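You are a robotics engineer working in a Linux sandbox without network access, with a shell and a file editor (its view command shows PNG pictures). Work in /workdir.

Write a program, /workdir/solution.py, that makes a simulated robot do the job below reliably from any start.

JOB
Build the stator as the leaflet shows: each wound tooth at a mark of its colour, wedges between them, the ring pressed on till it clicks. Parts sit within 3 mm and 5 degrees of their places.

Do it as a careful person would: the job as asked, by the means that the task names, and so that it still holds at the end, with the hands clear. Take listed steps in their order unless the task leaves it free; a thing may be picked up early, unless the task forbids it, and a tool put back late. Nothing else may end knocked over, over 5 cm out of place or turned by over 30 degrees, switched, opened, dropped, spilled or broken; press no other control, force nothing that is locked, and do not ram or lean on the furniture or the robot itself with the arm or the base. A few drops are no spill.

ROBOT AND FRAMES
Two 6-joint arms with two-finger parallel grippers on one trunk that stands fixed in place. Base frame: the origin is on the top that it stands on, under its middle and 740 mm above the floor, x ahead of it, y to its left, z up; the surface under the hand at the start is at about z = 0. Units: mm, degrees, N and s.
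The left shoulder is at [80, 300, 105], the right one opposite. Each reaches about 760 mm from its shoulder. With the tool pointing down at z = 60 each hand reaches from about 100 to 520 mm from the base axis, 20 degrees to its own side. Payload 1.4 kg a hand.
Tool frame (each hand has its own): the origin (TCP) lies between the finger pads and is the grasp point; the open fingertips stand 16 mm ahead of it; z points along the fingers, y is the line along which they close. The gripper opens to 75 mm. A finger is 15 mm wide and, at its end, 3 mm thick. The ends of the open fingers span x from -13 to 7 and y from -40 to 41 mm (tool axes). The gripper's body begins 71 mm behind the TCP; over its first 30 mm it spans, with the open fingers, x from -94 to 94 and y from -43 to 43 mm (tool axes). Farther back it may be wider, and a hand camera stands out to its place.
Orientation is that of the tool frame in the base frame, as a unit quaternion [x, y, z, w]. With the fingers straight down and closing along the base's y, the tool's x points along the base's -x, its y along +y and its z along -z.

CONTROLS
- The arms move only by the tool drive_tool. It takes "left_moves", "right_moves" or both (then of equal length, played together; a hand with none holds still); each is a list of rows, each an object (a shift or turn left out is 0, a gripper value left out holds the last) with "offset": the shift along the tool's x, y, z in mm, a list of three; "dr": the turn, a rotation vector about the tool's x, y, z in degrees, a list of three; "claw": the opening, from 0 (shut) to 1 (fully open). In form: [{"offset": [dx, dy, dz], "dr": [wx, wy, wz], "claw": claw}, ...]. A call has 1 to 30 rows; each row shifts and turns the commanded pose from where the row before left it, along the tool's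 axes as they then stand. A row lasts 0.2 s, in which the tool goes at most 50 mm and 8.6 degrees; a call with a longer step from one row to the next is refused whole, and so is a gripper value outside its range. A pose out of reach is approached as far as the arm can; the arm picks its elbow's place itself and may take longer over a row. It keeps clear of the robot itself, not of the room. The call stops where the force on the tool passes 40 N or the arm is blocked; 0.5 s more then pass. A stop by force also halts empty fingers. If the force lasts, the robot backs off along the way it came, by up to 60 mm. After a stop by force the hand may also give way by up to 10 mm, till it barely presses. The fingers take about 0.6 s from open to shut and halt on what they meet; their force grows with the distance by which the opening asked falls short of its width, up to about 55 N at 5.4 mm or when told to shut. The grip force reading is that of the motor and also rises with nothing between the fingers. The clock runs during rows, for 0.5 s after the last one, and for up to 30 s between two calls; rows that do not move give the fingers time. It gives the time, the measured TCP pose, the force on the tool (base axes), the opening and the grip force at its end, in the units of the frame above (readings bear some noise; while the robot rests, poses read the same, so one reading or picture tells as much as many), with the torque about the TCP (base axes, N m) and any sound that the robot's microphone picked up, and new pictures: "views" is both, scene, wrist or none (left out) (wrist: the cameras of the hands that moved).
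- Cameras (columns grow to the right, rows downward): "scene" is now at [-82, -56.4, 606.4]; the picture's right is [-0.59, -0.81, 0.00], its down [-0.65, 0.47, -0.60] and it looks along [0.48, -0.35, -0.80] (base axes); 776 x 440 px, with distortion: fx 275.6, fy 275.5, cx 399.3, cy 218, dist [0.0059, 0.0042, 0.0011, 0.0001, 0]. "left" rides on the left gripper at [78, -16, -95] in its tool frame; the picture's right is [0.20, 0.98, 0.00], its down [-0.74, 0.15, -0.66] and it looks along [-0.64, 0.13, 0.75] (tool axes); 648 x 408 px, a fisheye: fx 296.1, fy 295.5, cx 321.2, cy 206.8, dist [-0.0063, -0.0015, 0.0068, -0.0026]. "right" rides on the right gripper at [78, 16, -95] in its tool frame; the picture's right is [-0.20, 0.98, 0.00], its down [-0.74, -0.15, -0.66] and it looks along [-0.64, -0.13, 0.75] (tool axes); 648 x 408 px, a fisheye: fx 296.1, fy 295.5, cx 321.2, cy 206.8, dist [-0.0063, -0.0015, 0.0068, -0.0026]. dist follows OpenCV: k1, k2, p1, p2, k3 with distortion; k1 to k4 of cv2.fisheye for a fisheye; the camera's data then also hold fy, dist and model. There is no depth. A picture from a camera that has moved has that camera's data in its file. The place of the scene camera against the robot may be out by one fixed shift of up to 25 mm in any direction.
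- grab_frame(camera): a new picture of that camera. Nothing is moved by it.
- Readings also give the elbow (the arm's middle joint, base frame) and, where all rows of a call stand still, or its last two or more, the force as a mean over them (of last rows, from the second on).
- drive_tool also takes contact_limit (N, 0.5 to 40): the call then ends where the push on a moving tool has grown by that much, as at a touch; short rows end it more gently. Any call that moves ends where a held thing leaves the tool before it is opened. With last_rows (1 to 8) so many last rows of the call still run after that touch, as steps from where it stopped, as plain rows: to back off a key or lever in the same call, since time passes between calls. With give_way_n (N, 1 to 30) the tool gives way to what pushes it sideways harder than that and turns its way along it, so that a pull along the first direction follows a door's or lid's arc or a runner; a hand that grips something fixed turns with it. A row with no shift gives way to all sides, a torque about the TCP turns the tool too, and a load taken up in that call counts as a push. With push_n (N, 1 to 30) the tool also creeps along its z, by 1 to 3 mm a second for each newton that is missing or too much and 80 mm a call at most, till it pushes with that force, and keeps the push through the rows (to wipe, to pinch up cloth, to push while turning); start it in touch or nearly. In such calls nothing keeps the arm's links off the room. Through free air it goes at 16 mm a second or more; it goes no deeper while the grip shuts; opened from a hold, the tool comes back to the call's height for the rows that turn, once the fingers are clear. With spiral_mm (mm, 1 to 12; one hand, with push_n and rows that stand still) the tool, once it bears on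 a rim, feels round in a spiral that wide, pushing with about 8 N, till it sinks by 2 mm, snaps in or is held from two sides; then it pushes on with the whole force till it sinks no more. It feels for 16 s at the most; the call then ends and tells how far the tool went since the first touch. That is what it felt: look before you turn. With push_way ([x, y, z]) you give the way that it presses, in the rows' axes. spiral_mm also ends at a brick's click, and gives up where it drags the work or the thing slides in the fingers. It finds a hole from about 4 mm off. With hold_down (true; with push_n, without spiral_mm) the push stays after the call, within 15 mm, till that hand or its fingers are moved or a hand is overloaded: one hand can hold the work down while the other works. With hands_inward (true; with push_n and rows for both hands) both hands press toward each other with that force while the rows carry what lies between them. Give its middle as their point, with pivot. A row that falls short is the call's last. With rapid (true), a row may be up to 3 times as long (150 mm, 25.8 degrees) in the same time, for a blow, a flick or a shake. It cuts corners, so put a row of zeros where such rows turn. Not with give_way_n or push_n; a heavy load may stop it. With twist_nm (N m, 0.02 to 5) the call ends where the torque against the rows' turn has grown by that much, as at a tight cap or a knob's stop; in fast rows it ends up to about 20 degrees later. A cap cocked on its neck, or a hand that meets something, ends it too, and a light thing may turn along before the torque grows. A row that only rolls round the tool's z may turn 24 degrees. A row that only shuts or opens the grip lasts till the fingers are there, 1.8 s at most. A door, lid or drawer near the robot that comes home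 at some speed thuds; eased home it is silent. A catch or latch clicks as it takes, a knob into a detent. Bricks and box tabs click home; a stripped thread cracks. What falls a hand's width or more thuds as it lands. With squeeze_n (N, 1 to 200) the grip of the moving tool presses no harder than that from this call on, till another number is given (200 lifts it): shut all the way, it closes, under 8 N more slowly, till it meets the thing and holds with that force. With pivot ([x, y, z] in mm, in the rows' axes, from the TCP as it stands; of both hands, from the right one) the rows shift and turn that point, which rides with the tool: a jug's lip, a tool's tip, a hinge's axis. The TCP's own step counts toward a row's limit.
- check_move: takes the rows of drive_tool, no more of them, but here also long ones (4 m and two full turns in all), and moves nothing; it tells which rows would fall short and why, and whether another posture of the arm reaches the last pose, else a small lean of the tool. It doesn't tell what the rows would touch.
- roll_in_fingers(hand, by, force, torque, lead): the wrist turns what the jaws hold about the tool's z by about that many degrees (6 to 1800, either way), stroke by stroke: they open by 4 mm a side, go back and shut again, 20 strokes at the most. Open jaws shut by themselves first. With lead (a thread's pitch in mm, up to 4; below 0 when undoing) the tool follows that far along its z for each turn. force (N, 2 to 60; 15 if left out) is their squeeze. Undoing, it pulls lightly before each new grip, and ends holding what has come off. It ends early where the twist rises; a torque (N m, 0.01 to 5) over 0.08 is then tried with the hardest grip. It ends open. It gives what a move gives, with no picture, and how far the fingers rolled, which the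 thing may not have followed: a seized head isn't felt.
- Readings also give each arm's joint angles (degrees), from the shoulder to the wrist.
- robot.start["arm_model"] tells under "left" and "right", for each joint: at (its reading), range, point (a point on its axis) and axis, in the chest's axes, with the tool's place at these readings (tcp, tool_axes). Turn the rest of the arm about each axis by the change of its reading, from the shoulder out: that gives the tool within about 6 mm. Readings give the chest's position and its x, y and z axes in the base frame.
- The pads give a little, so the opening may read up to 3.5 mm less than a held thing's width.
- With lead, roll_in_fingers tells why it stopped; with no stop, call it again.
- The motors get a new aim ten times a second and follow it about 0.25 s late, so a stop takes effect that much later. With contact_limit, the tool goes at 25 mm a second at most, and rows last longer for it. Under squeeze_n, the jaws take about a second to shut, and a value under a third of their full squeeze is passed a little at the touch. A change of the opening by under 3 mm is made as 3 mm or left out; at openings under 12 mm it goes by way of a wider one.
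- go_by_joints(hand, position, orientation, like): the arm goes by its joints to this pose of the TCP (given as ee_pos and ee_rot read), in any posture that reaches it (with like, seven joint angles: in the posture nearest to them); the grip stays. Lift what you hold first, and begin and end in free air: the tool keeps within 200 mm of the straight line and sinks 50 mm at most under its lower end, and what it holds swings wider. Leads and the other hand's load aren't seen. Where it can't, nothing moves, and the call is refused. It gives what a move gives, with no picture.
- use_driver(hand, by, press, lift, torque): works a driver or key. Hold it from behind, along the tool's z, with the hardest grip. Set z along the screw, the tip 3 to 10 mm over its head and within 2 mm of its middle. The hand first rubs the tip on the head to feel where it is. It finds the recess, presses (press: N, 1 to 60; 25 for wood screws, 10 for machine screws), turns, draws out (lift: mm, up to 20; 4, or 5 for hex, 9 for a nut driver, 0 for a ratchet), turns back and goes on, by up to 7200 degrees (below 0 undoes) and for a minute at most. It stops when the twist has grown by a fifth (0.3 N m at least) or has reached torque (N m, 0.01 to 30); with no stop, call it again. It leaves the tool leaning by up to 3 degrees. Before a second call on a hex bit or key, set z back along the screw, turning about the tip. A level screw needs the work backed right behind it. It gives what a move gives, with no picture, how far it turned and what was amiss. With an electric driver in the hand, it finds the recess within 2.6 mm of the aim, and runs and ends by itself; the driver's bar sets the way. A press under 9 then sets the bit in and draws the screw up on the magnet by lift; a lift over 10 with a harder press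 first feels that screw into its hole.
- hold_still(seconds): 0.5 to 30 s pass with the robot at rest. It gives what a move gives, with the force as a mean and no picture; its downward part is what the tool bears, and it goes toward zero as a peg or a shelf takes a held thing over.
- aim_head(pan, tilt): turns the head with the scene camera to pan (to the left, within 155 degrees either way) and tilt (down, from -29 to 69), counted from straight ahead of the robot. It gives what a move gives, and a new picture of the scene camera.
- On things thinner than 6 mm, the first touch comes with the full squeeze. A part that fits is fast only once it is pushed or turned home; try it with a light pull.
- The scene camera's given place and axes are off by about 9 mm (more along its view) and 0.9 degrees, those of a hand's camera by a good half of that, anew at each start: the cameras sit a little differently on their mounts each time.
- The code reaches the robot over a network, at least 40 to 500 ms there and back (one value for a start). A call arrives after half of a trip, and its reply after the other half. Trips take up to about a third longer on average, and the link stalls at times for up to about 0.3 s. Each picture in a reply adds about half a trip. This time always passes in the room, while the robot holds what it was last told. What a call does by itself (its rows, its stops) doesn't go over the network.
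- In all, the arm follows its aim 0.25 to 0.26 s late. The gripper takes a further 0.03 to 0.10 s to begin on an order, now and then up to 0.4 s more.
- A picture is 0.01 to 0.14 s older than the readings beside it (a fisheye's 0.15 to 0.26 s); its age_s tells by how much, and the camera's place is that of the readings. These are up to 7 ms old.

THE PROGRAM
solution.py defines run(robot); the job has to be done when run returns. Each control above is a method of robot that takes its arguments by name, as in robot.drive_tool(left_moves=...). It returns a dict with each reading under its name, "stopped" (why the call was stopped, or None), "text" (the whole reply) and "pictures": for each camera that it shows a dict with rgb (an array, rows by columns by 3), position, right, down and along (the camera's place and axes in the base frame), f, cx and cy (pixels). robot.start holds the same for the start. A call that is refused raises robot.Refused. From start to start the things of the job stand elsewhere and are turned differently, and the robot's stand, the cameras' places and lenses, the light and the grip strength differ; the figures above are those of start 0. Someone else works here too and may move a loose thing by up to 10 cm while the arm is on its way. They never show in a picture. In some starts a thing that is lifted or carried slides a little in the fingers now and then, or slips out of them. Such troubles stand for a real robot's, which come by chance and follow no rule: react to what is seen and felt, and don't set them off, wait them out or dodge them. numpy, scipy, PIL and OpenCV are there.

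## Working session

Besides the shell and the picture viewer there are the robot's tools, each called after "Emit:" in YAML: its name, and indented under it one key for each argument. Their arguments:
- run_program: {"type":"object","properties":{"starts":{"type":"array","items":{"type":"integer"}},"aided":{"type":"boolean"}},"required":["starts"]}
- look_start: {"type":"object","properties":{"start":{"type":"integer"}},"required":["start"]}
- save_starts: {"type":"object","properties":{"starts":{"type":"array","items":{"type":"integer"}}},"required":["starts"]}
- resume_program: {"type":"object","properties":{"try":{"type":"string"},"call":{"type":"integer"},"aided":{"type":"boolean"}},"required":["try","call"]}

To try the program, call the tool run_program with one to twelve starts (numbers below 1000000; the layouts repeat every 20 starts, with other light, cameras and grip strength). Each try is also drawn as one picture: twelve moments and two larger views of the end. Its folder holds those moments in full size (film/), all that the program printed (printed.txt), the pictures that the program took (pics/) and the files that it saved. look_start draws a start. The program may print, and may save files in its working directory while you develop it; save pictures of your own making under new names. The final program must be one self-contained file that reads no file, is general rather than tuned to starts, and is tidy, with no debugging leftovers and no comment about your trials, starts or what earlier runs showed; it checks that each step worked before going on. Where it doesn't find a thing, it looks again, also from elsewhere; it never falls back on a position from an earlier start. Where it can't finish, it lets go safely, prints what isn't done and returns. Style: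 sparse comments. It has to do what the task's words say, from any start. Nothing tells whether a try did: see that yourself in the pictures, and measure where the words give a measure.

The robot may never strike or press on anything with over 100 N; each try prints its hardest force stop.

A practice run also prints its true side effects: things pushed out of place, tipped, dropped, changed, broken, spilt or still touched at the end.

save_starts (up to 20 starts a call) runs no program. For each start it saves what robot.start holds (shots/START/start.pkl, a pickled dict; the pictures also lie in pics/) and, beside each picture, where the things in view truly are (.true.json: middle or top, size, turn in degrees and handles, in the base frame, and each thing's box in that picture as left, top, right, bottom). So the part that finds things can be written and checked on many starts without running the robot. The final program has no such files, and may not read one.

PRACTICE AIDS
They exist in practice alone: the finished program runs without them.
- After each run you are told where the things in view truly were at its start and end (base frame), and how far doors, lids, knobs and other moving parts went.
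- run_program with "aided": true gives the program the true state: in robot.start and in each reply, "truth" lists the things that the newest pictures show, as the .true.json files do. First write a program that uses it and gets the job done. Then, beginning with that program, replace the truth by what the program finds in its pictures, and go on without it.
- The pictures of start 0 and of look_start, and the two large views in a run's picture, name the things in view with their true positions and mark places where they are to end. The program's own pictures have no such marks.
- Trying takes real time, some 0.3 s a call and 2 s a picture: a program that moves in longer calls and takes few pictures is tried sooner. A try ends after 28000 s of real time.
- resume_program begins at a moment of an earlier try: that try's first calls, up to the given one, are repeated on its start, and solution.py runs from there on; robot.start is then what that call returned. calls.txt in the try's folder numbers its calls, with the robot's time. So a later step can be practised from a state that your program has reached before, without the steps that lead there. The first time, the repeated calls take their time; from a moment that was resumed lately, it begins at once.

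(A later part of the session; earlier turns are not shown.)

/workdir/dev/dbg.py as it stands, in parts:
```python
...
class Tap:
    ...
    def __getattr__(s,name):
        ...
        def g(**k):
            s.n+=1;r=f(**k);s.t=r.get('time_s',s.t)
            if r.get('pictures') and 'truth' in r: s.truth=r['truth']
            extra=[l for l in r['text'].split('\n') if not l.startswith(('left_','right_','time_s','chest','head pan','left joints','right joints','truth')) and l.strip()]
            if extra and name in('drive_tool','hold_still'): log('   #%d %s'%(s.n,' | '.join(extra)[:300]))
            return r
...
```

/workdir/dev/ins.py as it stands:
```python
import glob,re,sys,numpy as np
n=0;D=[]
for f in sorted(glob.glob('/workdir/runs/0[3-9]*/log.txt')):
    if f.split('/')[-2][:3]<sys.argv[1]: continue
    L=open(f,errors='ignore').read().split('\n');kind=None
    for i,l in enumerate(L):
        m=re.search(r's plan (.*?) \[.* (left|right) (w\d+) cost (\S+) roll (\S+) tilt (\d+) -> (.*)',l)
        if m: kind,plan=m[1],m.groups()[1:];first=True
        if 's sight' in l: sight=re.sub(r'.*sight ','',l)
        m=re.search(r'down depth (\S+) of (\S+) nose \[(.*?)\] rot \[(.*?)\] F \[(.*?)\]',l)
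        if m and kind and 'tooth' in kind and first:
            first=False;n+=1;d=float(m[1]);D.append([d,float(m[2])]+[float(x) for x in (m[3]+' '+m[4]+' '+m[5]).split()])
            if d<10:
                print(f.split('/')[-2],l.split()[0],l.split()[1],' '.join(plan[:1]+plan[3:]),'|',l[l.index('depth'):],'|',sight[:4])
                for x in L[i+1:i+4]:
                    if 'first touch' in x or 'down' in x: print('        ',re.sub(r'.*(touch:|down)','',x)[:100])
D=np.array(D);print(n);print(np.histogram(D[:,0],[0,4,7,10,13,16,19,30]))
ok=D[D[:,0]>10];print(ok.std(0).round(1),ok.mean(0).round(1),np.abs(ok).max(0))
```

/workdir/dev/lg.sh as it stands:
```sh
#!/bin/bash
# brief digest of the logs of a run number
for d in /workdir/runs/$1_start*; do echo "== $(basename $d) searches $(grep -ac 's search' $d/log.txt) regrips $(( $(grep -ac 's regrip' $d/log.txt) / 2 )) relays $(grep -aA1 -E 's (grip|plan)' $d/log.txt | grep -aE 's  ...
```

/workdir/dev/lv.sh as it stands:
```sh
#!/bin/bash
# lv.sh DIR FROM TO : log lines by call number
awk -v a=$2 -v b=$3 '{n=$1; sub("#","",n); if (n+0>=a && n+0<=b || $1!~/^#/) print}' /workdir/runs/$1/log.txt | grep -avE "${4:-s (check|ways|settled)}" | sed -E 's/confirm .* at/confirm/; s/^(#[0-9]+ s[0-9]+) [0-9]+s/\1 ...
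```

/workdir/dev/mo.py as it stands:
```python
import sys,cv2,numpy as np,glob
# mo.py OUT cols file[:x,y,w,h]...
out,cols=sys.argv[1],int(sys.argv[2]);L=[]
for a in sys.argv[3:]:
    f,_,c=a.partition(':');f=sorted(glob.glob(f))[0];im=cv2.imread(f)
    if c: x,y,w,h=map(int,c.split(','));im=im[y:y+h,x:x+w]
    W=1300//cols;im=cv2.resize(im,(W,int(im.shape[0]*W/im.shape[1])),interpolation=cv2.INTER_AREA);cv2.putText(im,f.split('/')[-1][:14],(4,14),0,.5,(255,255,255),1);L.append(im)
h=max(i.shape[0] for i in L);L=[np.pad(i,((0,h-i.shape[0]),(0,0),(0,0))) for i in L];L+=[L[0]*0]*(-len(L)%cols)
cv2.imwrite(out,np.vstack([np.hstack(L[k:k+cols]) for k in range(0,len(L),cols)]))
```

Emit:
run_program:
  starts: [94,82,86,88,92,95,96,97,98,99]
  aided: true

```text
start 94: the program ran to its end; ended at 1459 s after 822 calls; force stops 0; side effects: none; picture: runs/042_start94/film.png
truly, at the start (base frame, mm): red wound tooth middle [397.0, 10.0, 34.0], turned 67.0 degrees; yellow wound tooth middle [53.0, -94.0, 34.0], turned 49.0 degrees; blue wound tooth middle [297.0, 82.0, 34.0], turned 38.0 degrees; red wound tooth middle [222.0, -188.0, 34.0], turned 93.0 degrees; yellow wound tooth middle [186.0, -30.0, 34.0], turned 26.0 degrees; blue wound tooth middle [192.0, 95.0, 34.0], turned 69.0 degrees; red wound tooth middle [312.0, -116.0, 34.0], turned -169.0 degrees; yellow wound tooth middle [243.0, 37.0, 34.0], turned 1.0 degrees; blue wound tooth middle [259.0, -57.0, 34.0], turned 64.0 degrees; cream spacer wedge middle [354.0, -360.0, 45.0], turned -18.0 degrees; cream spacer wedge middle [404.0, -375.0, 45.0], turned -18.0 degrees; cream spacer wedge middle [453.0, -391.0, 45.0], turned -18.0 degrees; cream spacer wedge middle [366.0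, -322.0, 45.0], turned -18.0 degrees; cream spacer wedge middle [416.0, -337.0, 45.0], turned -18.0 degrees; cream spacer wedge middle [465.0, -353.0, 45.0], turned -18.0 degrees; cream spacer wedge middle [378.0, -284.0, 45.0], turned -18.0 degrees
truly, at the end (base frame, mm): red wound tooth middle [419.0, -88.0, 42.0], turned 105.0 degrees; yellow wound tooth middle [386.0, -111.0, 42.0], turned 145.0 degrees; blue wound tooth middle [460.0, -92.0, 42.0], turned 66.0 degrees; red wound tooth middle [393.0, -186.0, 42.0], turned -134.0 degrees; yellow wound tooth middle [488.0, -120.0, 42.0], turned 25.0 degrees; blue wound tooth middle [468.0, -194.0, 42.0], turned -55.0 degrees; red wound tooth middle [491.0, -160.0, 42.0], turned -16.0 degrees; yellow wound tooth middle [429.0, -204.0, 42.0], turned -94.0 degrees; blue wound tooth middle [377.0, -150.0, 42.0], turned -175.0 degrees; cream spacer wedge middle [409.0, -197.0, 47.0], turned -114.0 degrees; cream spacer wedge middle [382.0, -169.0, 47.0], turned -154.0 degrees; cream spacer wedge middle [449.0, -201.0, 47.0], turned -74.0 degrees; cream spacer wedge middle [378.0, -130.0, 47.0], turned 165.0 degrees; cream spacer wedge middle [441.0, -89.0, 47.0], turned 86.0 degrees; cream spacer wedge middle [483.0, -179.0, 47.0], turned -35.0 degrees; cream spacer wedge middle [402.0, -98.0, 47.0], turned 124.0 degrees
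Not done: 1 x ring to set, the ring to press home; no ring in sight.

start 82: the program ran to its end; ended at 758 s after 544 calls; force stops 0; side effects: none; picture: runs/042_start82/film.png
truly, at the start (base frame, mm): red wound tooth middle [419.0, 370.0, 34.0], turned -128.0 degrees; yellow wound tooth middle [140.0, 524.0, 34.0], turned 11.0 degrees; blue wound tooth middle [458.0, 461.0, 34.0], turned 26.0 degrees; red wound tooth middle [122.0, 427.0, 34.0], turned -16.0 degrees; yellow wound tooth middle [267.0, 571.0, 34.0], turned 6.0 degrees; blue wound tooth middle [364.0, 638.0, 34.0], turned 7.0 degrees; red wound tooth middle [196.0, 341.0, 34.0], turned 36.0 degrees; yellow wound tooth middle [237.0, 428.0, 34.0], turned -11.0 degrees; blue wound tooth middle [290.0, 344.0, 34.0], turned -34.0 degrees; cream spacer wedge middle [142.0, 100.0, 45.0], turned -87.0 degrees; cream spacer wedge middle [144.0, 48.0, 45.0], turned -87.0 degrees; cream spacer wedge middle [147.0, -4.0, 45.0], turned -87.0 degrees; cream spacer wedge middle [182.0, 102.0, 45.0], turned -87.0 degrees; cream spacer wedge middle [184.0, 50.0, 45.0], turned -87.0 degrees; cream spacer wedge middle [187.0, -2.0, 45.0], turned -87.0 degrees; cream spacer wedge middle [222.0, 104.0, 45.0], turned -87.0 degrees
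truly, at the end (base frame, mm): red wound tooth middle [297.0, 240.0, 42.0], turned -180.0 degrees; yellow wound tooth middle [345.0, 298.0, 42.0], turned 99.0 degrees; blue wound tooth middle [310.0, 277.0, 42.0], turned 140.0 degrees; red wound tooth middle [384.0, 291.0, 42.0], turned 60.0 degrees; yellow wound tooth middle [310.0, 203.0, 42.0], turned -139.0 degrees; blue wound tooth middle [345.0, 183.0, 42.0], turned -100.0 degrees; red wound tooth middle [384.0, 189.0, 42.0], turned -60.0 degrees; yellow wound tooth middle [410.0, 219.0, 42.0], turned -20.0 degrees; blue wound tooth middle [410.0, 260.0, 42.0], turned 21.0 degrees; cream spacer wedge middle [365.0, 297.0, 47.0], turned 80.0 degrees; cream spacer wedge middle [327.0, 289.0, 47.0], turned 119.0 degrees; cream spacer wedge middle [399.0, 203.0, 47.0], turned -39.0 degrees; cream spacer wedge middle [301.0, 260.0, 47.0], turned 160.0 degrees; cream spacer wedge middle [325.0, 189.0, 47.0], turned -119.0 degrees; cream spacer wedge middle [400.0, 277.0, 47.0], turned 41.0 degrees; cream spacer wedge middle [300.0, 220.0, 47.0], turned -160.0 degrees

start 86: the program ran to its end; ended at 867 s after 683 calls; force stops 0; side effects: none; picture: runs/042_start86/film.png
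truly, at the start (base frame, mm): red wound tooth middle [460.0, 77.0, 34.0], turned 168.0 degrees; yellow wound tooth middle [248.0, 325.0, 34.0], turned -16.0 degrees; blue wound tooth middle [432.0, 192.0, 34.0], turned -5.0 degrees; red wound tooth middle [232.0, 241.0, 34.0], turned -46.0 degrees; yellow wound tooth middle [349.0, 305.0, 34.0], turned 17.0 degrees; blue wound tooth middle [437.0, 267.0, 34.0], turned -26.0 degrees; red wound tooth middle [251.0, 84.0, 34.0], turned -28.0 degrees; yellow wound tooth middle [306.0, 240.0, 34.0], turned -153.0 degrees; blue wound tooth middle [393.0, 98.0, 34.0], turned -35.0 degrees; cream spacer wedge middle [151.0, -180.0, 45.0], turned -78.0 degrees; cream spacer wedge middle [162.0, -231.0, 45.0], turned -78.0 degrees; cream spacer wedge middle [173.0, -282.0, 45.0], turned -78.0 degrees; cream spacer wedge middle [191.0, -172.0, 45.0], turned -78.0 degrees; cream spacer wedge middle [201.0, -223.0, 45.0], turned -78.0 degrees; cream spacer wedge middle [212.0, -274.0, 45.0], turned -78.0 degrees; cream spacer wedge middle [230.0, -164.0, 45.0], turned -78.0 degrees
truly, at the end (base frame, mm): red wound tooth middle [385.0, -9.0, 42.0], turned 61.0 degrees; yellow wound tooth middle [311.0, -97.0, 42.0], turned -140.0 degrees; blue wound tooth middle [310.0, -22.0, 42.0], turned 140.0 degrees; red wound tooth middle [296.0, -60.0, 42.0], turned -179.0 degrees; yellow wound tooth middle [345.0, -2.0, 42.0], turned 101.0 degrees; blue wound tooth middle [344.0, -118.0, 42.0], turned -99.0 degrees; red wound tooth middle [384.0, -110.0, 42.0], turned -60.0 degrees; yellow wound tooth middle [410.0, -80.0, 42.0], turned -20.0 degrees; blue wound tooth middle [410.0, -40.0, 42.0], turned 21.0 degrees; cream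 spacer wedge middle [301.0, -79.0, 47.0], turned -159.0 degrees; cream spacer wedge middle [327.0, -11.0, 47.0], turned 122.0 degrees; cream spacer wedge middle [301.0, -41.0, 47.0], turned 161.0 degrees; cream spacer wedge middle [366.0, -3.0, 47.0], turned 81.0 degrees; cream spacer wedge middle [364.0, -117.0, 47.0], turned -79.0 degrees; cream spacer wedge middle [399.0, -97.0, 47.0], turned -40.0 degrees; cream spacer wedge middle [327.0, -109.0, 47.0], turned -120.0 degrees

start 88: the program ran to its end; ended at 733 s after 554 calls; force stops 0; side effects: none; picture: runs/042_start88/film.png
truly, at the start (base frame, mm): red wound tooth middle [305.0, 256.0, 34.0], turned -23.0 degrees; blue wound tooth middle [419.0, 291.0, 34.0], turned 5.0 degrees; red wound tooth middle [266.0, 443.0, 34.0], turned 23.0 degrees; yellow wound tooth middle [348.0, 475.0, 34.0], turned -10.0 degrees; blue wound tooth middle [412.0, 407.0, 34.0], turned 24.0 degrees; red wound tooth middle [177.0, 216.0, 34.0], turned 38.0 degrees; yellow wound tooth middle [268.0, 368.0, 34.0], turned 8.0 degrees; blue wound tooth middle [329.0, 347.0, 34.0], turned -11.0 degrees; cream spacer wedge middle [103.0, 36.0, 45.0], turned -83.0 degrees; cream spacer wedge middle [109.0, -16.0, 45.0], turned -83.0 degrees; cream spacer wedge middle [115.0, -68.0, 45.0], turned -83.0 degrees; cream spacer wedge middle [142.0, 40.0, 45.0], turned -83.0 degrees; cream spacer wedge middle [148.0, -11.0, 45.0], turned -83.0 degrees; cream spacer wedge middle [154.0, -63.0, 45.0], turned -83.0 degrees; cream spacer wedge middle [182.0, 45.0, 45.0], turned -83.0 degrees; cream spacer wedge middle [188.0, -7.0, 45.0], turned -83.0 degrees
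truly, at the end (base frame, mm): red wound tooth middle [296.0, 140.0, 42.0], turned 180.0 degrees; yellow wound tooth middle [345.0, 198.0, 42.0], turned 100.0 degrees; blue wound tooth middle [311.0, 177.0, 42.0], turned 140.0 degrees; red wound tooth middle [384.0, 89.0, 42.0], turned -59.0 degrees; yellow wound tooth middle [310.0, 103.0, 42.0], turned -140.0 degrees; blue wound tooth middle [411.0, 160.0, 42.0], turned 20.0 degrees; red wound tooth middle [384.0, 191.0, 42.0], turned 60.0 degrees; yellow wound tooth middle [410.0, 120.0, 42.0], turned -19.0 degrees; blue wound tooth middle [344.0, 82.0, 42.0], turned -100.0 degrees; cream spacer wedge middle [365.0, 196.0, 47.0], turned 80.0 degrees; cream spacer wedge middle [301.0, 120.0, 47.0], turned -160.0 degrees; cream spacer wedge middle [399.0, 103.0, 47.0], turned -37.0 degrees; cream spacer wedge middle [327.0, 188.0, 47.0], turned 120.0 degrees; cream spacer wedge middle [326.0, 90.0, 47.0], turned -120.0 degrees; cream spacer wedge middle [365.0, 84.0, 47.0], turned -79.0 degrees; cream spacer wedge middle [301.0, 160.0, 47.0], turned 160.0 degrees

start 92: the program ran to its end; ended at 767 s after 512 calls; force stops 0; side effects: none; picture: runs/042_start92/film.png
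truly, at the start (base frame, mm): red wound tooth middle [405.0, 362.0, 34.0], turned 13.0 degrees; yellow wound tooth middle [131.0, 481.0, 34.0], turned 6.0 degrees; blue wound tooth middle [393.0, 495.0, 34.0], turned 7.0 degrees; red wound tooth middle [197.0, 477.0, 34.0], turned 13.0 degrees; yellow wound tooth middle [206.0, 569.0, 34.0], turned -13.0 degrees; blue wound tooth middle [392.0, 568.0, 34.0], turned 2.0 degrees; red wound tooth middle [212.0, 406.0, 34.0], turned 31.0 degrees; yellow wound tooth middle [320.0, 532.0, 34.0], turned -20.0 degrees; blue wound tooth middle [280.0, 442.0, 34.0], turned -35.0 degrees; cream spacer wedge middle [88.0, 87.0, 45.0], turned -72.0 degrees; cream spacer wedge middle [104.0, 38.0, 45.0], turned -72.0 degrees; cream spacer wedge middle [120.0, -12.0, 45.0], turned -72.0 degrees; cream spacer wedge middle [126.0, 99.0, 45.0], turned -72.0 degrees; cream spacer wedge middle [142.0, 50.0, 45.0], turned -72.0 degrees; cream spacer wedge middle [158.0, 0.0, 45.0], turned -72.0 degrees; cream spacer wedge middle [164.0, 112.0, 45.0], turned -72.0 degrees
truly, at the end (base frame, mm): red wound tooth middle [297.0, 240.0, 42.0], turned -180.0 degrees; yellow wound tooth middle [310.0, 202.0, 42.0], turned -140.0 degrees; blue wound tooth middle [310.0, 278.0, 42.0], turned 140.0 degrees; red wound tooth middle [384.0, 190.0, 42.0], turned -60.0 degrees; yellow wound tooth middle [409.0, 220.0, 42.0], turned -20.0 degrees; blue wound tooth middle [410.0, 261.0, 42.0], turned 18.0 degrees; red wound tooth middle [384.0, 291.0, 42.0], turned 60.0 degrees; yellow wound tooth middle [344.0, 298.0, 42.0], turned 99.0 degrees; blue wound tooth middle [345.0, 183.0, 42.0], turned -100.0 degrees; cream spacer wedge middle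 [326.0, 290.0, 47.0], turned 119.0 degrees; cream spacer wedge middle [327.0, 191.0, 47.0], turned -120.0 degrees; cream spacer wedge middle [301.0, 220.0, 47.0], turned -160.0 degrees; cream spacer wedge middle [364.0, 295.0, 47.0], turned 79.0 degrees; cream spacer wedge middle [414.0, 240.0, 47.0], turned 1.0 degrees; cream spacer wedge middle [366.0, 182.0, 47.0], turned -80.0 degrees; cream spacer wedge middle [301.0, 260.0, 47.0], turned 160.0 degrees

start 95: the program ran to its end; ended at 989 s after 763 calls; force stops 1, the hardest at 40 N; side effects: none; picture: runs/042_start95/film.png
truly, at the start (base frame, mm): red wound tooth middle [415.0, 327.0, 34.0], turned 1.0 degrees; yellow wound tooth middle [335.0, 545.0, 34.0], turned -161.0 degrees; blue wound tooth middle [407.0, 383.0, 34.0], turned -7.0 degrees; red wound tooth middle [274.0, 420.0, 34.0], turned 17.0 degrees; yellow wound tooth middle [350.0, 482.0, 34.0], turned -11.0 degrees; blue wound tooth middle [414.0, 464.0, 34.0], turned 3.0 degrees; red wound tooth middle [266.0, 350.0, 34.0], turned 44.0 degrees; yellow wound tooth middle [336.0, 410.0, 34.0], turned 3.0 degrees; blue wound tooth middle [253.0, 220.0, 34.0], turned -20.0 degrees; cream spacer wedge middle [192.0, -61.0, 45.0], turned -109.0 degrees; cream spacer wedge middle [175.0, -110.0, 45.0], turned -109.0 degrees; cream spacer wedge middle [158.0, -160.0, 45.0], turned -109.0 degrees; cream spacer wedge middle [230.0, -74.0, 45.0], turned -109.0 degrees; cream spacer wedge middle [213.0, -123.0, 45.0], turned -109.0 degrees; cream spacer wedge middle [196.0, -173.0, 45.0], turned -109.0 degrees; cream spacer wedge middle [268.0, -87.0, 45.0], turned -109.0 degrees
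truly, at the end (base frame, mm): red wound tooth middle [385.0, 89.0, 42.0], turned -61.0 degrees; yellow wound tooth middle [345.0, 198.0, 42.0], turned 101.0 degrees; blue wound tooth middle [410.0, 160.0, 42.0], turned 21.0 degrees; red wound tooth middle [296.0, 140.0, 42.0], turned 179.0 degrees; yellow wound tooth middle [310.0, 103.0, 42.0], turned -140.0 degrees; blue wound tooth middle [346.0, 82.0, 42.0], turned -103.0 degrees; red wound tooth middle [384.0, 191.0, 42.0], turned 60.0 degrees; yellow wound tooth middle [410.0, 120.0, 42.0], turned -19.0 degrees; blue wound tooth middle [310.0, 178.0, 42.0], turned 140.0 degrees; cream spacer wedge middle [302.0, 159.0, 48.0], turned 160.0 degrees; cream spacer wedge middle [366.0, 82.0, 47.0], turned -81.0 degrees; cream spacer wedge middle [327.0, 189.0, 48.0], turned 120.0 degrees; cream spacer wedge middle [300.0, 120.0, 47.0], turned -160.0 degrees; cream spacer wedge middle [400.0, 102.0, 47.0], turned -41.0 degrees; cream spacer wedge middle [327.0, 90.0, 47.0], turned -123.0 degrees; cream spacer wedge middle [365.0, 197.0, 47.0], turned 80.0 degrees

start 96: the program ran to its end; ended at 847 s after 715 calls; force stops 0; side effects: none; picture: runs/042_start96/film.png
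truly, at the start (base frame, mm): red wound tooth middle [284.0, 59.0, 34.0], turned 25.0 degrees; yellow wound tooth middle [160.0, 271.0, 34.0], turned -31.0 degrees; blue wound tooth middle [494.0, 158.0, 34.0], turned 5.0 degrees; red wound tooth middle [155.0, 114.0, 34.0], turned 37.0 degrees; yellow wound tooth middle [294.0, 274.0, 34.0], turned -7.0 degrees; blue wound tooth middle [476.0, 298.0, 34.0], turned -14.0 degrees; red wound tooth middle [265.0, 177.0, 34.0], turned -175.0 degrees; yellow wound tooth middle [462.0, 225.0, 34.0], turned -15.0 degrees; blue wound tooth middle [385.0, 138.0, 34.0], turned 12.0 degrees; cream spacer wedge middle [160.0, -189.0, 45.0], turned -61.0 degrees; cream spacer wedge middle [186.0, -234.0, 45.0], turned -61.0 degrees; cream spacer wedge middle [211.0, -280.0, 45.0], turned -61.0 degrees; cream spacer wedge middle [195.0, -169.0, 45.0], turned -61.0 degrees; cream spacer wedge middle [221.0, -215.0, 45.0], turned -61.0 degrees; cream spacer wedge middle [246.0, -260.0, 45.0], turned -61.0 degrees; cream spacer wedge middle [230.0, -150.0, 45.0], turned -61.0 degrees
truly, at the end (base frame, mm): red wound tooth middle [384.0, -110.0, 42.0], turned -60.0 degrees; yellow wound tooth middle [310.0, -97.0, 42.0], turned -139.0 degrees; blue wound tooth middle [410.0, -39.0, 42.0], turned 20.0 degrees; red wound tooth middle [385.0, -9.0, 42.0], turned 60.0 degrees; yellow wound tooth middle [410.0, -81.0, 42.0], turned -20.0 degrees; blue wound tooth middle [311.0, -23.0, 42.0], turned 140.0 degrees; red wound tooth middle [297.0, -60.0, 42.0], turned 180.0 degrees; yellow wound tooth middle [345.0, -2.0, 42.0], turned 101.0 degrees; blue wound tooth middle [345.0, -118.0, 42.0], turned -101.0 degrees; cream spacer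 wedge middle [400.0, -98.0, 47.0], turned -40.0 degrees; cream spacer wedge middle [302.0, -40.0, 47.0], turned 160.0 degrees; cream spacer wedge middle [327.0, -11.0, 47.0], turned 120.0 degrees; cream spacer wedge middle [365.0, -118.0, 47.0], turned -80.0 degrees; cream spacer wedge middle [326.0, -111.0, 47.0], turned -120.0 degrees; cream spacer wedge middle [300.0, -80.0, 47.0], turned -160.0 degrees; cream spacer wedge middle [365.0, -2.0, 47.0], turned 81.0 degrees

start 97: the program ran to its end; ended at 1732 s after 1095 calls; force stops 0; side effects: none; picture: runs/042_start97/film.png
truly, at the start (base frame, mm): red wound tooth middle [431.0, 224.0, 34.0], turned 3.0 degrees; blue wound tooth middle [431.0, 299.0, 34.0], turned 80.0 degrees; red wound tooth middle [193.0, 282.0, 34.0], turned -33.0 degrees; yellow wound tooth middle [260.0, 360.0, 34.0], turned -3.0 degrees; blue wound tooth middle [429.0, 408.0, 34.0], turned 7.0 degrees; red wound tooth middle [214.0, 152.0, 34.0], turned -75.0 degrees; yellow wound tooth middle [267.0, 285.0, 34.0], turned -24.0 degrees; blue wound tooth middle [342.0, 192.0, 34.0], turned -27.0 degrees; cream spacer wedge middle [94.0, -71.0, 45.0], turned -64.0 degrees; cream spacer wedge middle [117.0, -118.0, 45.0], turned -64.0 degrees; cream spacer wedge middle [140.0, -164.0, 45.0], turned -64.0 degrees; cream spacer wedge middle [129.0, -53.0, 45.0], turned -64.0 degrees; cream spacer wedge middle [153.0, -100.0, 45.0], turned -64.0 degrees; cream spacer wedge middle [176.0, -146.0, 45.0], turned -64.0 degrees; cream spacer wedge middle [165.0, -35.0, 45.0], turned -64.0 degrees; cream spacer wedge middle [188.0, -82.0, 45.0], turned -64.0 degrees
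truly, at the end (base frame, mm): red wound tooth middle [384.0, 91.0, 42.0], turned 60.0 degrees; yellow wound tooth middle [410.0, 20.0, 42.0], turned -20.0 degrees; blue wound tooth middle [410.0, 61.0, 42.0], turned 20.0 degrees; red wound tooth middle [296.0, 40.0, 42.0], turned 179.0 degrees; yellow wound tooth middle [310.0, 3.0, 42.0], turned -137.0 degrees; blue wound tooth middle [344.0, -18.0, 42.0], turned -97.0 degrees; red wound tooth middle [385.0, -10.0, 42.0], turned -63.0 degrees; yellow wound tooth middle [344.0, 98.0, 42.0], turned 96.0 degrees; blue wound tooth middle [310.0, 77.0, 42.0], turned 138.0 degrees; cream spacer wedge middle [325.0, 90.0, 47.0], turned 118.0 degrees; cream spacer wedge middle [365.0, 97.0, 47.0], turned 81.0 degrees; cream spacer wedge middle [365.0, -18.0, 47.0], turned -79.0 degrees; cream spacer wedge middle [300.0, 60.0, 47.0], turned 159.0 degrees; cream spacer wedge middle [400.0, 79.0, 47.0], turned 41.0 degrees; cream spacer wedge middle [299.0, 21.0, 47.0], turned -160.0 degrees; cream spacer wedge middle [324.0, -11.0, 47.0], turned -118.0 degrees

start 98: the program ran to its end; ended at 700 s after 505 calls; force stops 0; side effects: none; picture: runs/042_start98/film.png
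truly, at the start (base frame, mm): red wound tooth middle [391.0, 89.0, 34.0], turned 73.0 degrees; yellow wound tooth middle [126.0, -103.0, 34.0], turned 73.0 degrees; blue wound tooth middle [344.0, 11.0, 34.0], turned 33.0 degrees; red wound tooth middle [162.0, -42.0, 34.0], turned 72.0 degrees; yellow wound tooth middle [130.0, 24.0, 34.0], turned 35.0 degrees; blue wound tooth middle [151.0, 105.0, 34.0], turned 141.0 degrees; red wound tooth middle [235.0, -123.0, 34.0], turned 42.0 degrees; yellow wound tooth middle [209.0, 12.0, 34.0], turned 65.0 degrees; blue wound tooth middle [280.0, -16.0, 34.0], turned 49.0 degrees; cream spacer wedge middle [347.0, -355.0, 45.0], turned -73.0 degrees; cream spacer wedge middle [363.0, -404.0, 45.0], turned -73.0 degrees; cream spacer wedge middle [378.0, -454.0, 45.0], turned -73.0 degrees; cream spacer wedge middle [386.0, -343.0, 45.0], turned -73.0 degrees; cream spacer wedge middle [401.0, -392.0, 45.0], turned -73.0 degrees; cream spacer wedge middle [417.0, -442.0, 45.0], turned -73.0 degrees; cream spacer wedge middle [424.0, -331.0, 45.0], turned -73.0 degrees
truly, at the end (base frame, mm): red wound tooth middle [394.0, -186.0, 42.0], turned -136.0 degrees; yellow wound tooth middle [387.0, -112.0, 42.0], turned 145.0 degrees; blue wound tooth middle [468.0, -193.0, 42.0], turned -55.0 degrees; red wound tooth middle [419.0, -88.0, 42.0], turned 105.0 degrees; yellow wound tooth middle [430.0, -203.0, 42.0], turned -95.0 degrees; blue wound tooth middle [460.0, -91.0, 42.0], turned 65.0 degrees; red wound tooth middle [492.0, -161.0, 42.0], turned -15.0 degrees; yellow wound tooth middle [488.0, -120.0, 42.0], turned 23.0 degrees; blue wound tooth middle [377.0, -150.0, 42.0], turned -175.0 degrees; cream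 spacer wedge middle [383.0, -170.0, 47.0], turned -156.0 degrees; cream spacer wedge middle [401.0, -96.0, 47.0], turned 125.0 degrees; cream spacer wedge middle [481.0, -177.0, 47.0], turned -35.0 degrees; cream spacer wedge middle [491.0, -140.0, 47.0], turned 4.0 degrees; cream spacer wedge middle [476.0, -104.0, 47.0], turned 45.0 degrees; cream spacer wedge middle [440.0, -87.0, 47.0], turned 84.0 degrees; cream spacer wedge middle [379.0, -130.0, 47.0], turned 165.0 degrees

start 99: the program ran to its end; ended at 1013 s after 598 calls; force stops 0; side effects: none; picture: runs/042_start99/film.png
truly, at the start (base frame, mm): red wound tooth middle [311.0, 64.0, 34.0], turned 14.0 degrees; yellow wound tooth middle [167.0, 198.0, 34.0], turned 6.0 degrees; blue wound tooth middle [465.0, 227.0, 34.0], turned 38.0 degrees; red wound tooth middle [246.0, 216.0, 34.0], turned 15.0 degrees; yellow wound tooth middle [393.0, 218.0, 34.0], turned 2.0 degrees; blue wound tooth middle [439.0, 302.0, 34.0], turned 146.0 degrees; red wound tooth middle [133.0, 37.0, 34.0], turned -9.0 degrees; yellow wound tooth middle [426.0, 132.0, 34.0], turned -46.0 degrees; blue wound tooth middle [391.0, 66.0, 34.0], turned -15.0 degrees; cream spacer wedge middle [163.0, -181.0, 45.0], turned -74.0 degrees; cream spacer wedge middle [177.0, -231.0, 45.0], turned -74.0 degrees; cream spacer wedge middle [192.0, -280.0, 45.0], turned -74.0 degrees; cream spacer wedge middle [201.0, -169.0, 45.0], turned -74.0 degrees; cream spacer wedge middle [216.0, -219.0, 45.0], turned -74.0 degrees; cream spacer wedge middle [230.0, -269.0, 45.0], turned -74.0 degrees; cream spacer wedge middle [239.0, -158.0, 45.0], turned -74.0 degrees
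truly, at the end (base frame, mm): red wound tooth middle [384.0, -10.0, 42.0], turned 61.0 degrees; yellow wound tooth middle [345.0, -2.0, 42.0], turned 100.0 degrees; blue wound tooth middle [410.0, -40.0, 42.0], turned 20.0 degrees; red wound tooth middle [297.0, -60.0, 42.0], turned 180.0 degrees; yellow wound tooth middle [410.0, -81.0, 42.0], turned -20.0 degrees; blue wound tooth middle [310.0, -22.0, 42.0], turned 139.0 degrees; red wound tooth middle [384.0, -111.0, 42.0], turned -60.0 degrees; yellow wound tooth middle [311.0, -97.0, 42.0], turned -140.0 degrees; blue wound tooth middle [345.0, -118.0, 42.0], turned -100.0 degrees; cream spacer wedge middle [326.0, -8.0, 47.0], turned 119.0 degrees; cream spacer wedge middle [365.0, -4.0, 47.0], turned 81.0 degrees; cream spacer wedge middle [301.0, -40.0, 47.0], turned 160.0 degrees; cream spacer wedge middle [326.0, -109.0, 47.0], turned -120.0 degrees; cream spacer wedge middle [364.0, -115.0, 47.0], turned -80.0 degrees; cream spacer wedge middle [398.0, -24.0, 47.0], turned 40.0 degrees; cream spacer wedge middle [302.0, -79.0, 47.0], turned -160.0 degrees
```

```bash
cd /workdir
dev/lg.sh 042 170 40 | grep -av "first touch" | sed -E 's/, approached as far as the arm can//; s/\(1 is at the shoulder\)//; s/the commanded pose.*//' | cut -c1-175
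```

```text
== 042_start82 searches 0 regrips 5 relays 2 press 8
#544 s87 end filled [3, 3, 3, 9, 1] clicked True t 757  tooth min [-0.9 -0.8 0.0 -0.9 0.0] max [0.1 0.7 0.0 1.1 0.0] wedge min [-1.0 -0.5 0.0 -0.9 0.0] max [1.8 0.2 0.0 1
== 042_start86 searches 0 regrips 5 relays 0 press 8
#634 s107 trouble the ring does not go in @[299.9 -112.9 93.4]
   #635 right hand out of reach: row 14 (row 14: the arm would meet the robot's body; short by 17.0 mm and 0.0 degrees)
   #636 right hand out of reach: row 9 (row 9: the arm would meet the robot's body; short by 8.0 mm and 0.0 degrees)
#637 s108 trouble the way is blocked @[70.5 16.4 48.6]
#683 s115 end filled [3, 3, 3, 9, 1] clicked True t 867  tooth min [-1.2 -0.6 0.0 0.2 0.0] max [0.4 0.4 0.0 1.2 0.0] wedge min [-1.2 -0.9 0.0 0.2 0.0] max [0.5 1.0 0.0 2.
== 042_start88 searches 0 regrips 2 relays 0 press 4
#554 s87 end filled [3, 3, 3, 9, 1] clicked True t 732  tooth min [-1.3 -0.5 0.0 0.2 0.0] max [0.7 0.6 0.0 1.2 0.0] wedge min [-1.8 -0.1 0.0 0.2 0.0] max [0.4 0.5 0.0 3.2
== 042_start92 searches 0 regrips 3 relays 1 press 8
#512 s83 end filled [3, 3, 3, 9, 1] clicked True t 766  tooth min [-1.0 -0.8 0.0 -2.2 0.0] max [0.2 0.4 0.0 -0.2 0.0] wedge min [-2.0 -0.5 0.0 -1.2 0.0] max [2.0 0.7 0.0 
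== 042_start94 searches 120 regrips 1 relays 0 
#582 s103 trouble no ring in sight @[356.1 341.6 301.8]
#616 s120 trouble no ring in sight @[253.5 -517.3 300.1]
#650 s137 trouble no ring in sight @[355.3 336.8 305.7]
#684 s154 trouble no ring in sight @[250.4 -513.7 306.6]
#718 s171 trouble no ring in sight @[359.2 347.3 297.9]
#752 s188 trouble no ring in sight @[250.2 -517.3 306.2]
#786 s205 trouble no ring in sight @[356.8 336.2 310.4]
#820 s222 trouble no ring in sight @[249.4 -518.6 302.8]
#821 s222 end filled [3, 3, 3, 9, 0] clicked False t 1453  tooth min [-1.0 -0.5 0.0 -0.8 0.0] max [0.5 0.5 0.0 1.2 0.0] wedge min [-1.0 -1.4 0.0 -0.8 0.0] max [1.8 0.3 0.
== 042_start95 searches 32 regrips 4 relays 0 press 8
#532 s87 trouble the ring was not gripped @[443.6 -98.3 31.5]
   #546 stops so far: 1, the hardest at 40 N | stopped in row 1 (right hand): the force on the tool passed its limit at 40 N (the readings are from after the stop); the c
#547 s91 trouble the ring was not gripped @[461.5 -91.7 18.7]
   #548 stops so far: 1, the hardest at 40 N
   #549 stops so far: 1, the hardest at 40 N
   #551 stops so far: 1, the hardest at 40 N
   #553 stops so far: 1, the hardest at 40 N
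   #555 stops so far: 1, the hardest at 40 N
   #557 stops so far: 1, the hardest at 40 N
   #559 stops so far: 1, the hardest at 40 N
   #560 stops so far: 1, the hardest at 40 N
   #562 stops so far: 1, the hardest at 40 N
   #564 stops so far: 1, the hardest at 40 N
   #565 stops so far: 1, the hardest at 40 N
   #567 stops so far: 1, the hardest at 40 N
   #568 stops so far: 1, the hardest at 40 N
   #570 stops so far: 1, the hardest at 40 N
   #572 stops so far: 1, the hardest at 40 N
   #573 stops so far: 1, the hardest at 40 N
   #575 stops so far: 1, the hardest at 40 N
   #576 stops so far: 1, the hardest at 40 N
   #578 stops so far: 1, the hardest at 40 N
   #579 stops so far: 1, the hardest at 40 N
   #581 stops so far: 1, the hardest at 40 N
   #582 stops so far: 1, the hardest at 40 N
   #584 stops so far: 1, the hardest at 40 N
   #585 stops so far: 1, the hardest at 40 N
   #587 stops so far: 1, the hardest at 40 N
   #588 stops so far: 1, the hardest at 40 N
   #590 stops so far: 1, the hardest at 40 N
   #592 stops so far: 1, the hardest at 40 N
   #593 stops so far: 1, the hardest at 40 N
   #595 stops so far: 1, the hardest at 40 N
   #597 stops so far: 1, the hardest at 40 N
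   #598 stops so far: 1, the hardest at 40 N
   #599 stops so far: 1, the hardest at 40 N
   #600 stops so far: 1, the hardest at 40 N
   #601 stops so far: 1, the hardest at 40 N
#602 s111 trouble the ring was not gripped @[458.9 -96.2 31.1]
   #603 stops so far: 1, the hardest at 40 N
== 042_start96 searches 0 regrips 2 relays 2 press 8
#715 s95 end filled [3, 3, 3, 9, 1] clicked True t 847  tooth min [-1.2 -1.0 0.0 -0.9 0.0] max [0.2 1.0 0.0 1.1 0.0] wedge min [-0.9 -0.4 0.0 0.1 0.0] max [1.5 0.5 0.0 1.
== 042_start97 searches 80 regrips 4 relays 1 press 8
   #418 left hand out of reach: row 1 (row 1: the arm can't take that pose from this posture; short by 0.0 mm and 4.0 degrees)
#593 s89 trouble the wedge does not go in @[359.4 -18.5 141.1]
   #613 right hand out of reach: row 4 (row 4: the arm would meet the robot's body; short by 3.0 mm and 4.0 degrees)
   #614 right hand out of reach: row 1 (row 1: the arm would meet the robot's body; short by 6.0 mm and 8.0 degrees)
#615 s94 trouble the way is blocked @[125.5 53.4 112.8]
#683 s107 trouble the wedge cannot be made out @[137.3 63.2 101.8]
#751 s131 trouble the wedge cannot be made out @[138.1 62.5 102.0]
#818 s155 trouble the wedge cannot be made out @[135.1 58.8 102.7]
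   #880 right hand out of reach: row 25 (row 25: the arm would meet the robot's body; short by 7.0 mm and 0.0 degrees)
   #881 right hand out of reach: row 7 (row 7: the arm would meet the robot's body; short by 7.0 mm and 0.0 degrees)
#882 s176 trouble the way is blocked @[173.4 152.0 109.9]
   #883 right hand out of reach: row 7 (row 7: the arm would meet the robot's body; short by 10.0 mm and 0.0 degrees)
   #884 right hand out of reach: row 7 (row 7: the arm would meet the robot's body; short by 14.0 mm and 0.0 degrees)
#885 s177 trouble the way is blocked @[171.8 151.2 112.6]
   #887 right hand out of reach: row 1 (row 1: the arm would meet the robot's body; short by 13.0 mm and 0.0 degrees)
#901 s180 trouble the wedge was not gripped @[187.9 103.2 26.2]
#915 s183 trouble the wedge was not gripped @[173.3 101.4 30.1]
#981 s204 trouble the wedge was not gripped @[171.2 114.3 26.9]
#1095 s232 end filled [3, 3, 3, 9, 1] clicked True t 1732  tooth min [-0.9 -0.8 0.0 -4.3 0.0] max [0.4 0.8 0.0 2.7 0.0] wedge min [0.3 -1.3 0.0 -2.3 0.0] max [2.3 0.6 0.0
== 042_start98 searches 0 regrips 2 relays 0 press 12
#505 s88 end filled [3, 3, 3, 9, 1] clicked True t 700  tooth min [-0.7 -0.9 0.0 -2.0 0.0] max [0.6 0.7 0.0 -0.0 0.0] wedge min [-1.3 -0.2 0.0 -1.0 0.0] max [2.1 0.7 0.0 
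== 042_start99 searches 0 regrips 1 relays 2 press 8
#552 s95 trouble the ring does not go in @[296.9 -114.3 99.9]
#598 s102 end filled [3, 3, 3, 9, 1] clicked True t 1012  tooth min [-1.3 -0.7 0.0 -0.8 0.0] max [0.3 0.3 0.0 1.2 0.0] wedge min [-1.8 -0.7 0.0 -0.8 0.0] max [2.3 0.3 0.0
```

```bash
cd /workdir; sed -i "s/'truth')) and l.strip()/'truth','stops so far')) and l.strip()/" dev/dbg.py; dev/lv.sh 042_start95 515 552 "s (check|ways)|so far: 1, the hardest at 40 N$" 150; dev/lv.sh 042_start86 575 610 "s (check|ways)" 150; grep -a "survey" runs/042_start94/log.txt | head -2 | cut -c1-250;  cd runs; python ../dev/mo.py ../a.png 2 '042_start95/s085*' '042_start95/s087*' '042_start94/s087*' '042_start94/s088*' '042_start86/s097*' '042_start86/s098*'
```

```text
#515 s82 down depth 9.9 of 51.4 nose [1.2 0.7] rot [0.2 -0.4 0.1] F [3.0 -1.5 1.6]
#516 s82 down depth 19.5 of 51.4 nose [0.2 0.9] rot [0.0 -0.0 -0.2] F [0.7 -1.0 1.7]
#517 s82 down depth 53.1 of 51.4 nose [-1.1 0.6] rot [0.3 0.2 -0.0] F [0.1 -1.4 3.9]
#520 s83 confirm [-0.3 -0.5 -0.0 0.0 -0.0 0.3]
#522 s84 confirm [-1.4 -0.3 0.0 0.0 -0.0 0.7]
#522 s84 plan ring [528.3 -63.2] right w16 cost 0.0 roll -90 tilt 2 -> seat 0
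#525 s85 inspect 0.62 [516.3 -74.5 -16.0] yaw -1 tilt 3 moved 16
#525 s85 plan ring [516.7 -74.4] right w16 cost 0.0 roll -90 tilt 3 -> seat 0
#527 s86 inspect 0.49 [518.1 -76.6 -9.3] yaw -0 tilt 2 moved 3
#527 s86 plan ring [518.3 -76.5] right w16 cost 0.0 roll -89 tilt 2 -> seat 0
#528 s86 settled 0 [0.3 -1.1 0.9] [4.2 0.7 2.1]
#529 s86 settled 0 [-0.4 1.4 13.8] [1.1 -0.2 8.7]
#530 s86 grip w 0.0 off [1.7 5.2 -14.0]
#532 s87 trouble the ring was not gripped @[443.6 -98.3 31.5]
#536 s88 survey rin[536.6 -58.5] rack [203.8 -128.8]
#536 s88 plan ring [536.6 -58.5] right w16 cost 0.0 roll -92 tilt 2 -> seat 0
#538 s89 inspect 0.64 [525.8 -66.5 -9.1] yaw -0 tilt 2 moved 13
#538 s89 plan ring [526.1 -66.4] right w16 cost 0.0 roll -90 tilt 2 -> seat 0
#540 s90 inspect 0.50 [528.0 -73.4 -6.5] yaw 0 tilt 2 moved 7
#540 s90 plan ring [528.2 -73.3] right w16 cost 0.0 roll -88 tilt 2 -> seat 0
#542 s90 settled 1 [-0.2 0.2 0.8] [-4.1 -1.7 0.0]
#544 s90 settled 1 [2.0 1.6 12.7] [2.1 -1.1 13.5]
#545 s90 grip w 0.0 off [2.3 7.6 -12.9]
   #546 stops so far: 1, the hardest at 40 N | stopped in row 1 (right hand): the force on the tool passed its limit at 40 N (the readings are from af
#547 s91 trouble the ring was not gripped @[461.5 -91.7 18.7]
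#550 s92 survey rin[539.3 -60.6] rack [203.8 -128.8]
#552 s93 search rin[539.3 -60.6] rack [203.8 -128.8]
#575 s91 down depth 4.5 of 47.2 nose [-0.6 -0.8] rot [-0.5 0.0 0.1] F [-0.6 1.5 -0.9]
#576 s91 down depth 22.8 of 47.2 nose [-0.4 -2.1] rot [-0.0 0.3 0.1] F [4.3 -4.2 1.7]
#577 s91 down depth 47.3 of 47.2 nose [-0.9 -1.3] rot [-0.4 -0.2 -0.1] F [3.7 -2.8 0.4]
#580 s92 confirm [0.2 -0.8 0.1 0.0 -0.0 0.3] TRUE r 0.6 z 47.0 dyaw 0 tilt 0
#580 s92 plan ring [567.3 -268.5] right w16 cost 0.0 roll 58 tilt 2 -> seat 0
#583 s93 inspect 0.61 [572.8 -262.2 -10.6] yaw -0 tilt 1 moved 8
#583 s93 plan ring [572.9 -262.1] right w16 cost 0.0 roll 59 tilt 1 -> seat 0
#585 s93 settled 1 [-0.4 -0.0 -2.6] [-2.3 -0.7 -0.5]
#586 s93 settled 0 [0.2 0.4 -1.4] [0.8 -0.1 0.7]
#587 s93 grip w 15.8 off [-0.1 0.4 1.8]
#591 s94 held 0.59 dhold [1.5 3.3 10.6 0.4 -1.4 -2.6]
#591 s95 sight 0.59 dhold [1.5 3.3 10.6 0.4 -1.4 -2.6] H 0.86 dH [-0.0 5.5 -0.5]
#592 s95 settled 1 [-0.1 -0.7 -0.4] [0.0 0.3 1.3]
#593 s96 sight 0.61 dhold [0.1 0.2 -0.1 0.1 -0.0 -0.7] H 0.97 dH [-0.0 2.4 -3.5]
#595 s97 sight 0.69 dhold [0.0 0.1 -0.0 0.0 0.0 0.3] H 0.99 dH [-0.6 -0.3 -0.8]
#596 s97 settled 1 [-0.4 0.7 -1.0] [1.4 2.1 -1.3]
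#597 s97 down depth 1.5 of 0.5 nose [-0.1 -0.4] rot [-0.1 -0.2 -0.1] F [-1.4 0.4 5.1]
   #598 the right tool went since the first touch: [0.0, -0.4, -0.2]
#598 s97 down depth 0.3 of 0.5 nose [-0.3 -1.4] rot [-0.9 -1.2 -1.1] F [-2.5 -1.5 9.2]
#600 s98 sight 0.61 dhold [0.1 0.0 0.9 0.7 -0.9 0.6] H 0.98 dH [-2.0 1.2 1.6]
#602 s98 settled 2 [-0.8 0.4 1.5] [2.4 2.5 0.9]
#603 s99 sight 0.59 dhold [-0.0 -0.1 -0.0 -0.0 -0.0 -0.3] H 0.91 dH [-1.1 1.8 -0.4]
#605 s100 sight 0.60 dhold [0.0 0.0 -0.1 0.0 0.1 0.1] H 0.99 dH [0.8 1.9 -1.3]
#606 s100 settled 1 [-0.4 -0.4 -1.9] [-1.9 -0.5 -0.1]
#607 s100 down depth 0.7 of 0.4 nose [0.4 1.7] rot [-0.2 -0.1 0.4] F [-0.1 1.1 5.0]
   #608 the right tool went since the first touch: [0.0, -0.4, -0.1]
#608 s100 down depth -0.1 of 0.4 nose [0.3 0.8] rot [-1.2 -0.8 -0.1] F [-3.2 -1.3 9.0]
#610 s101 sight 0.62 dhold [-0.0 -0.1 0.2 -0.3 -0.0 -1.2] H 0.99 dH [-1.7 0.9 2.5]
#30 s1 63s survey red[324.2 -122.8] red[234.6 -200.6] red[402.3 4.0] yel[199.3 -38.1] yel[256.3 28.2] yel[66.4 -102.1] blu[204.2 86.8] blu[272.0 -63.7] blu[308.8 74.5] rack [427.8 -343.2] state [-1.4 0.8 -0.6 -3.0 0.8 -0.0 -2.1 -0.0 -0.5 -0.9 0.7 -3.
#544 s87 761s survey  rack [418.0 -342.9] state [-1.3 0.5 -0.2 -3.0 0.2 -1.4 -1.8 -0.6 0.4 -1.2 0.4 -5.4 442.9 -151.7 103.6]
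```

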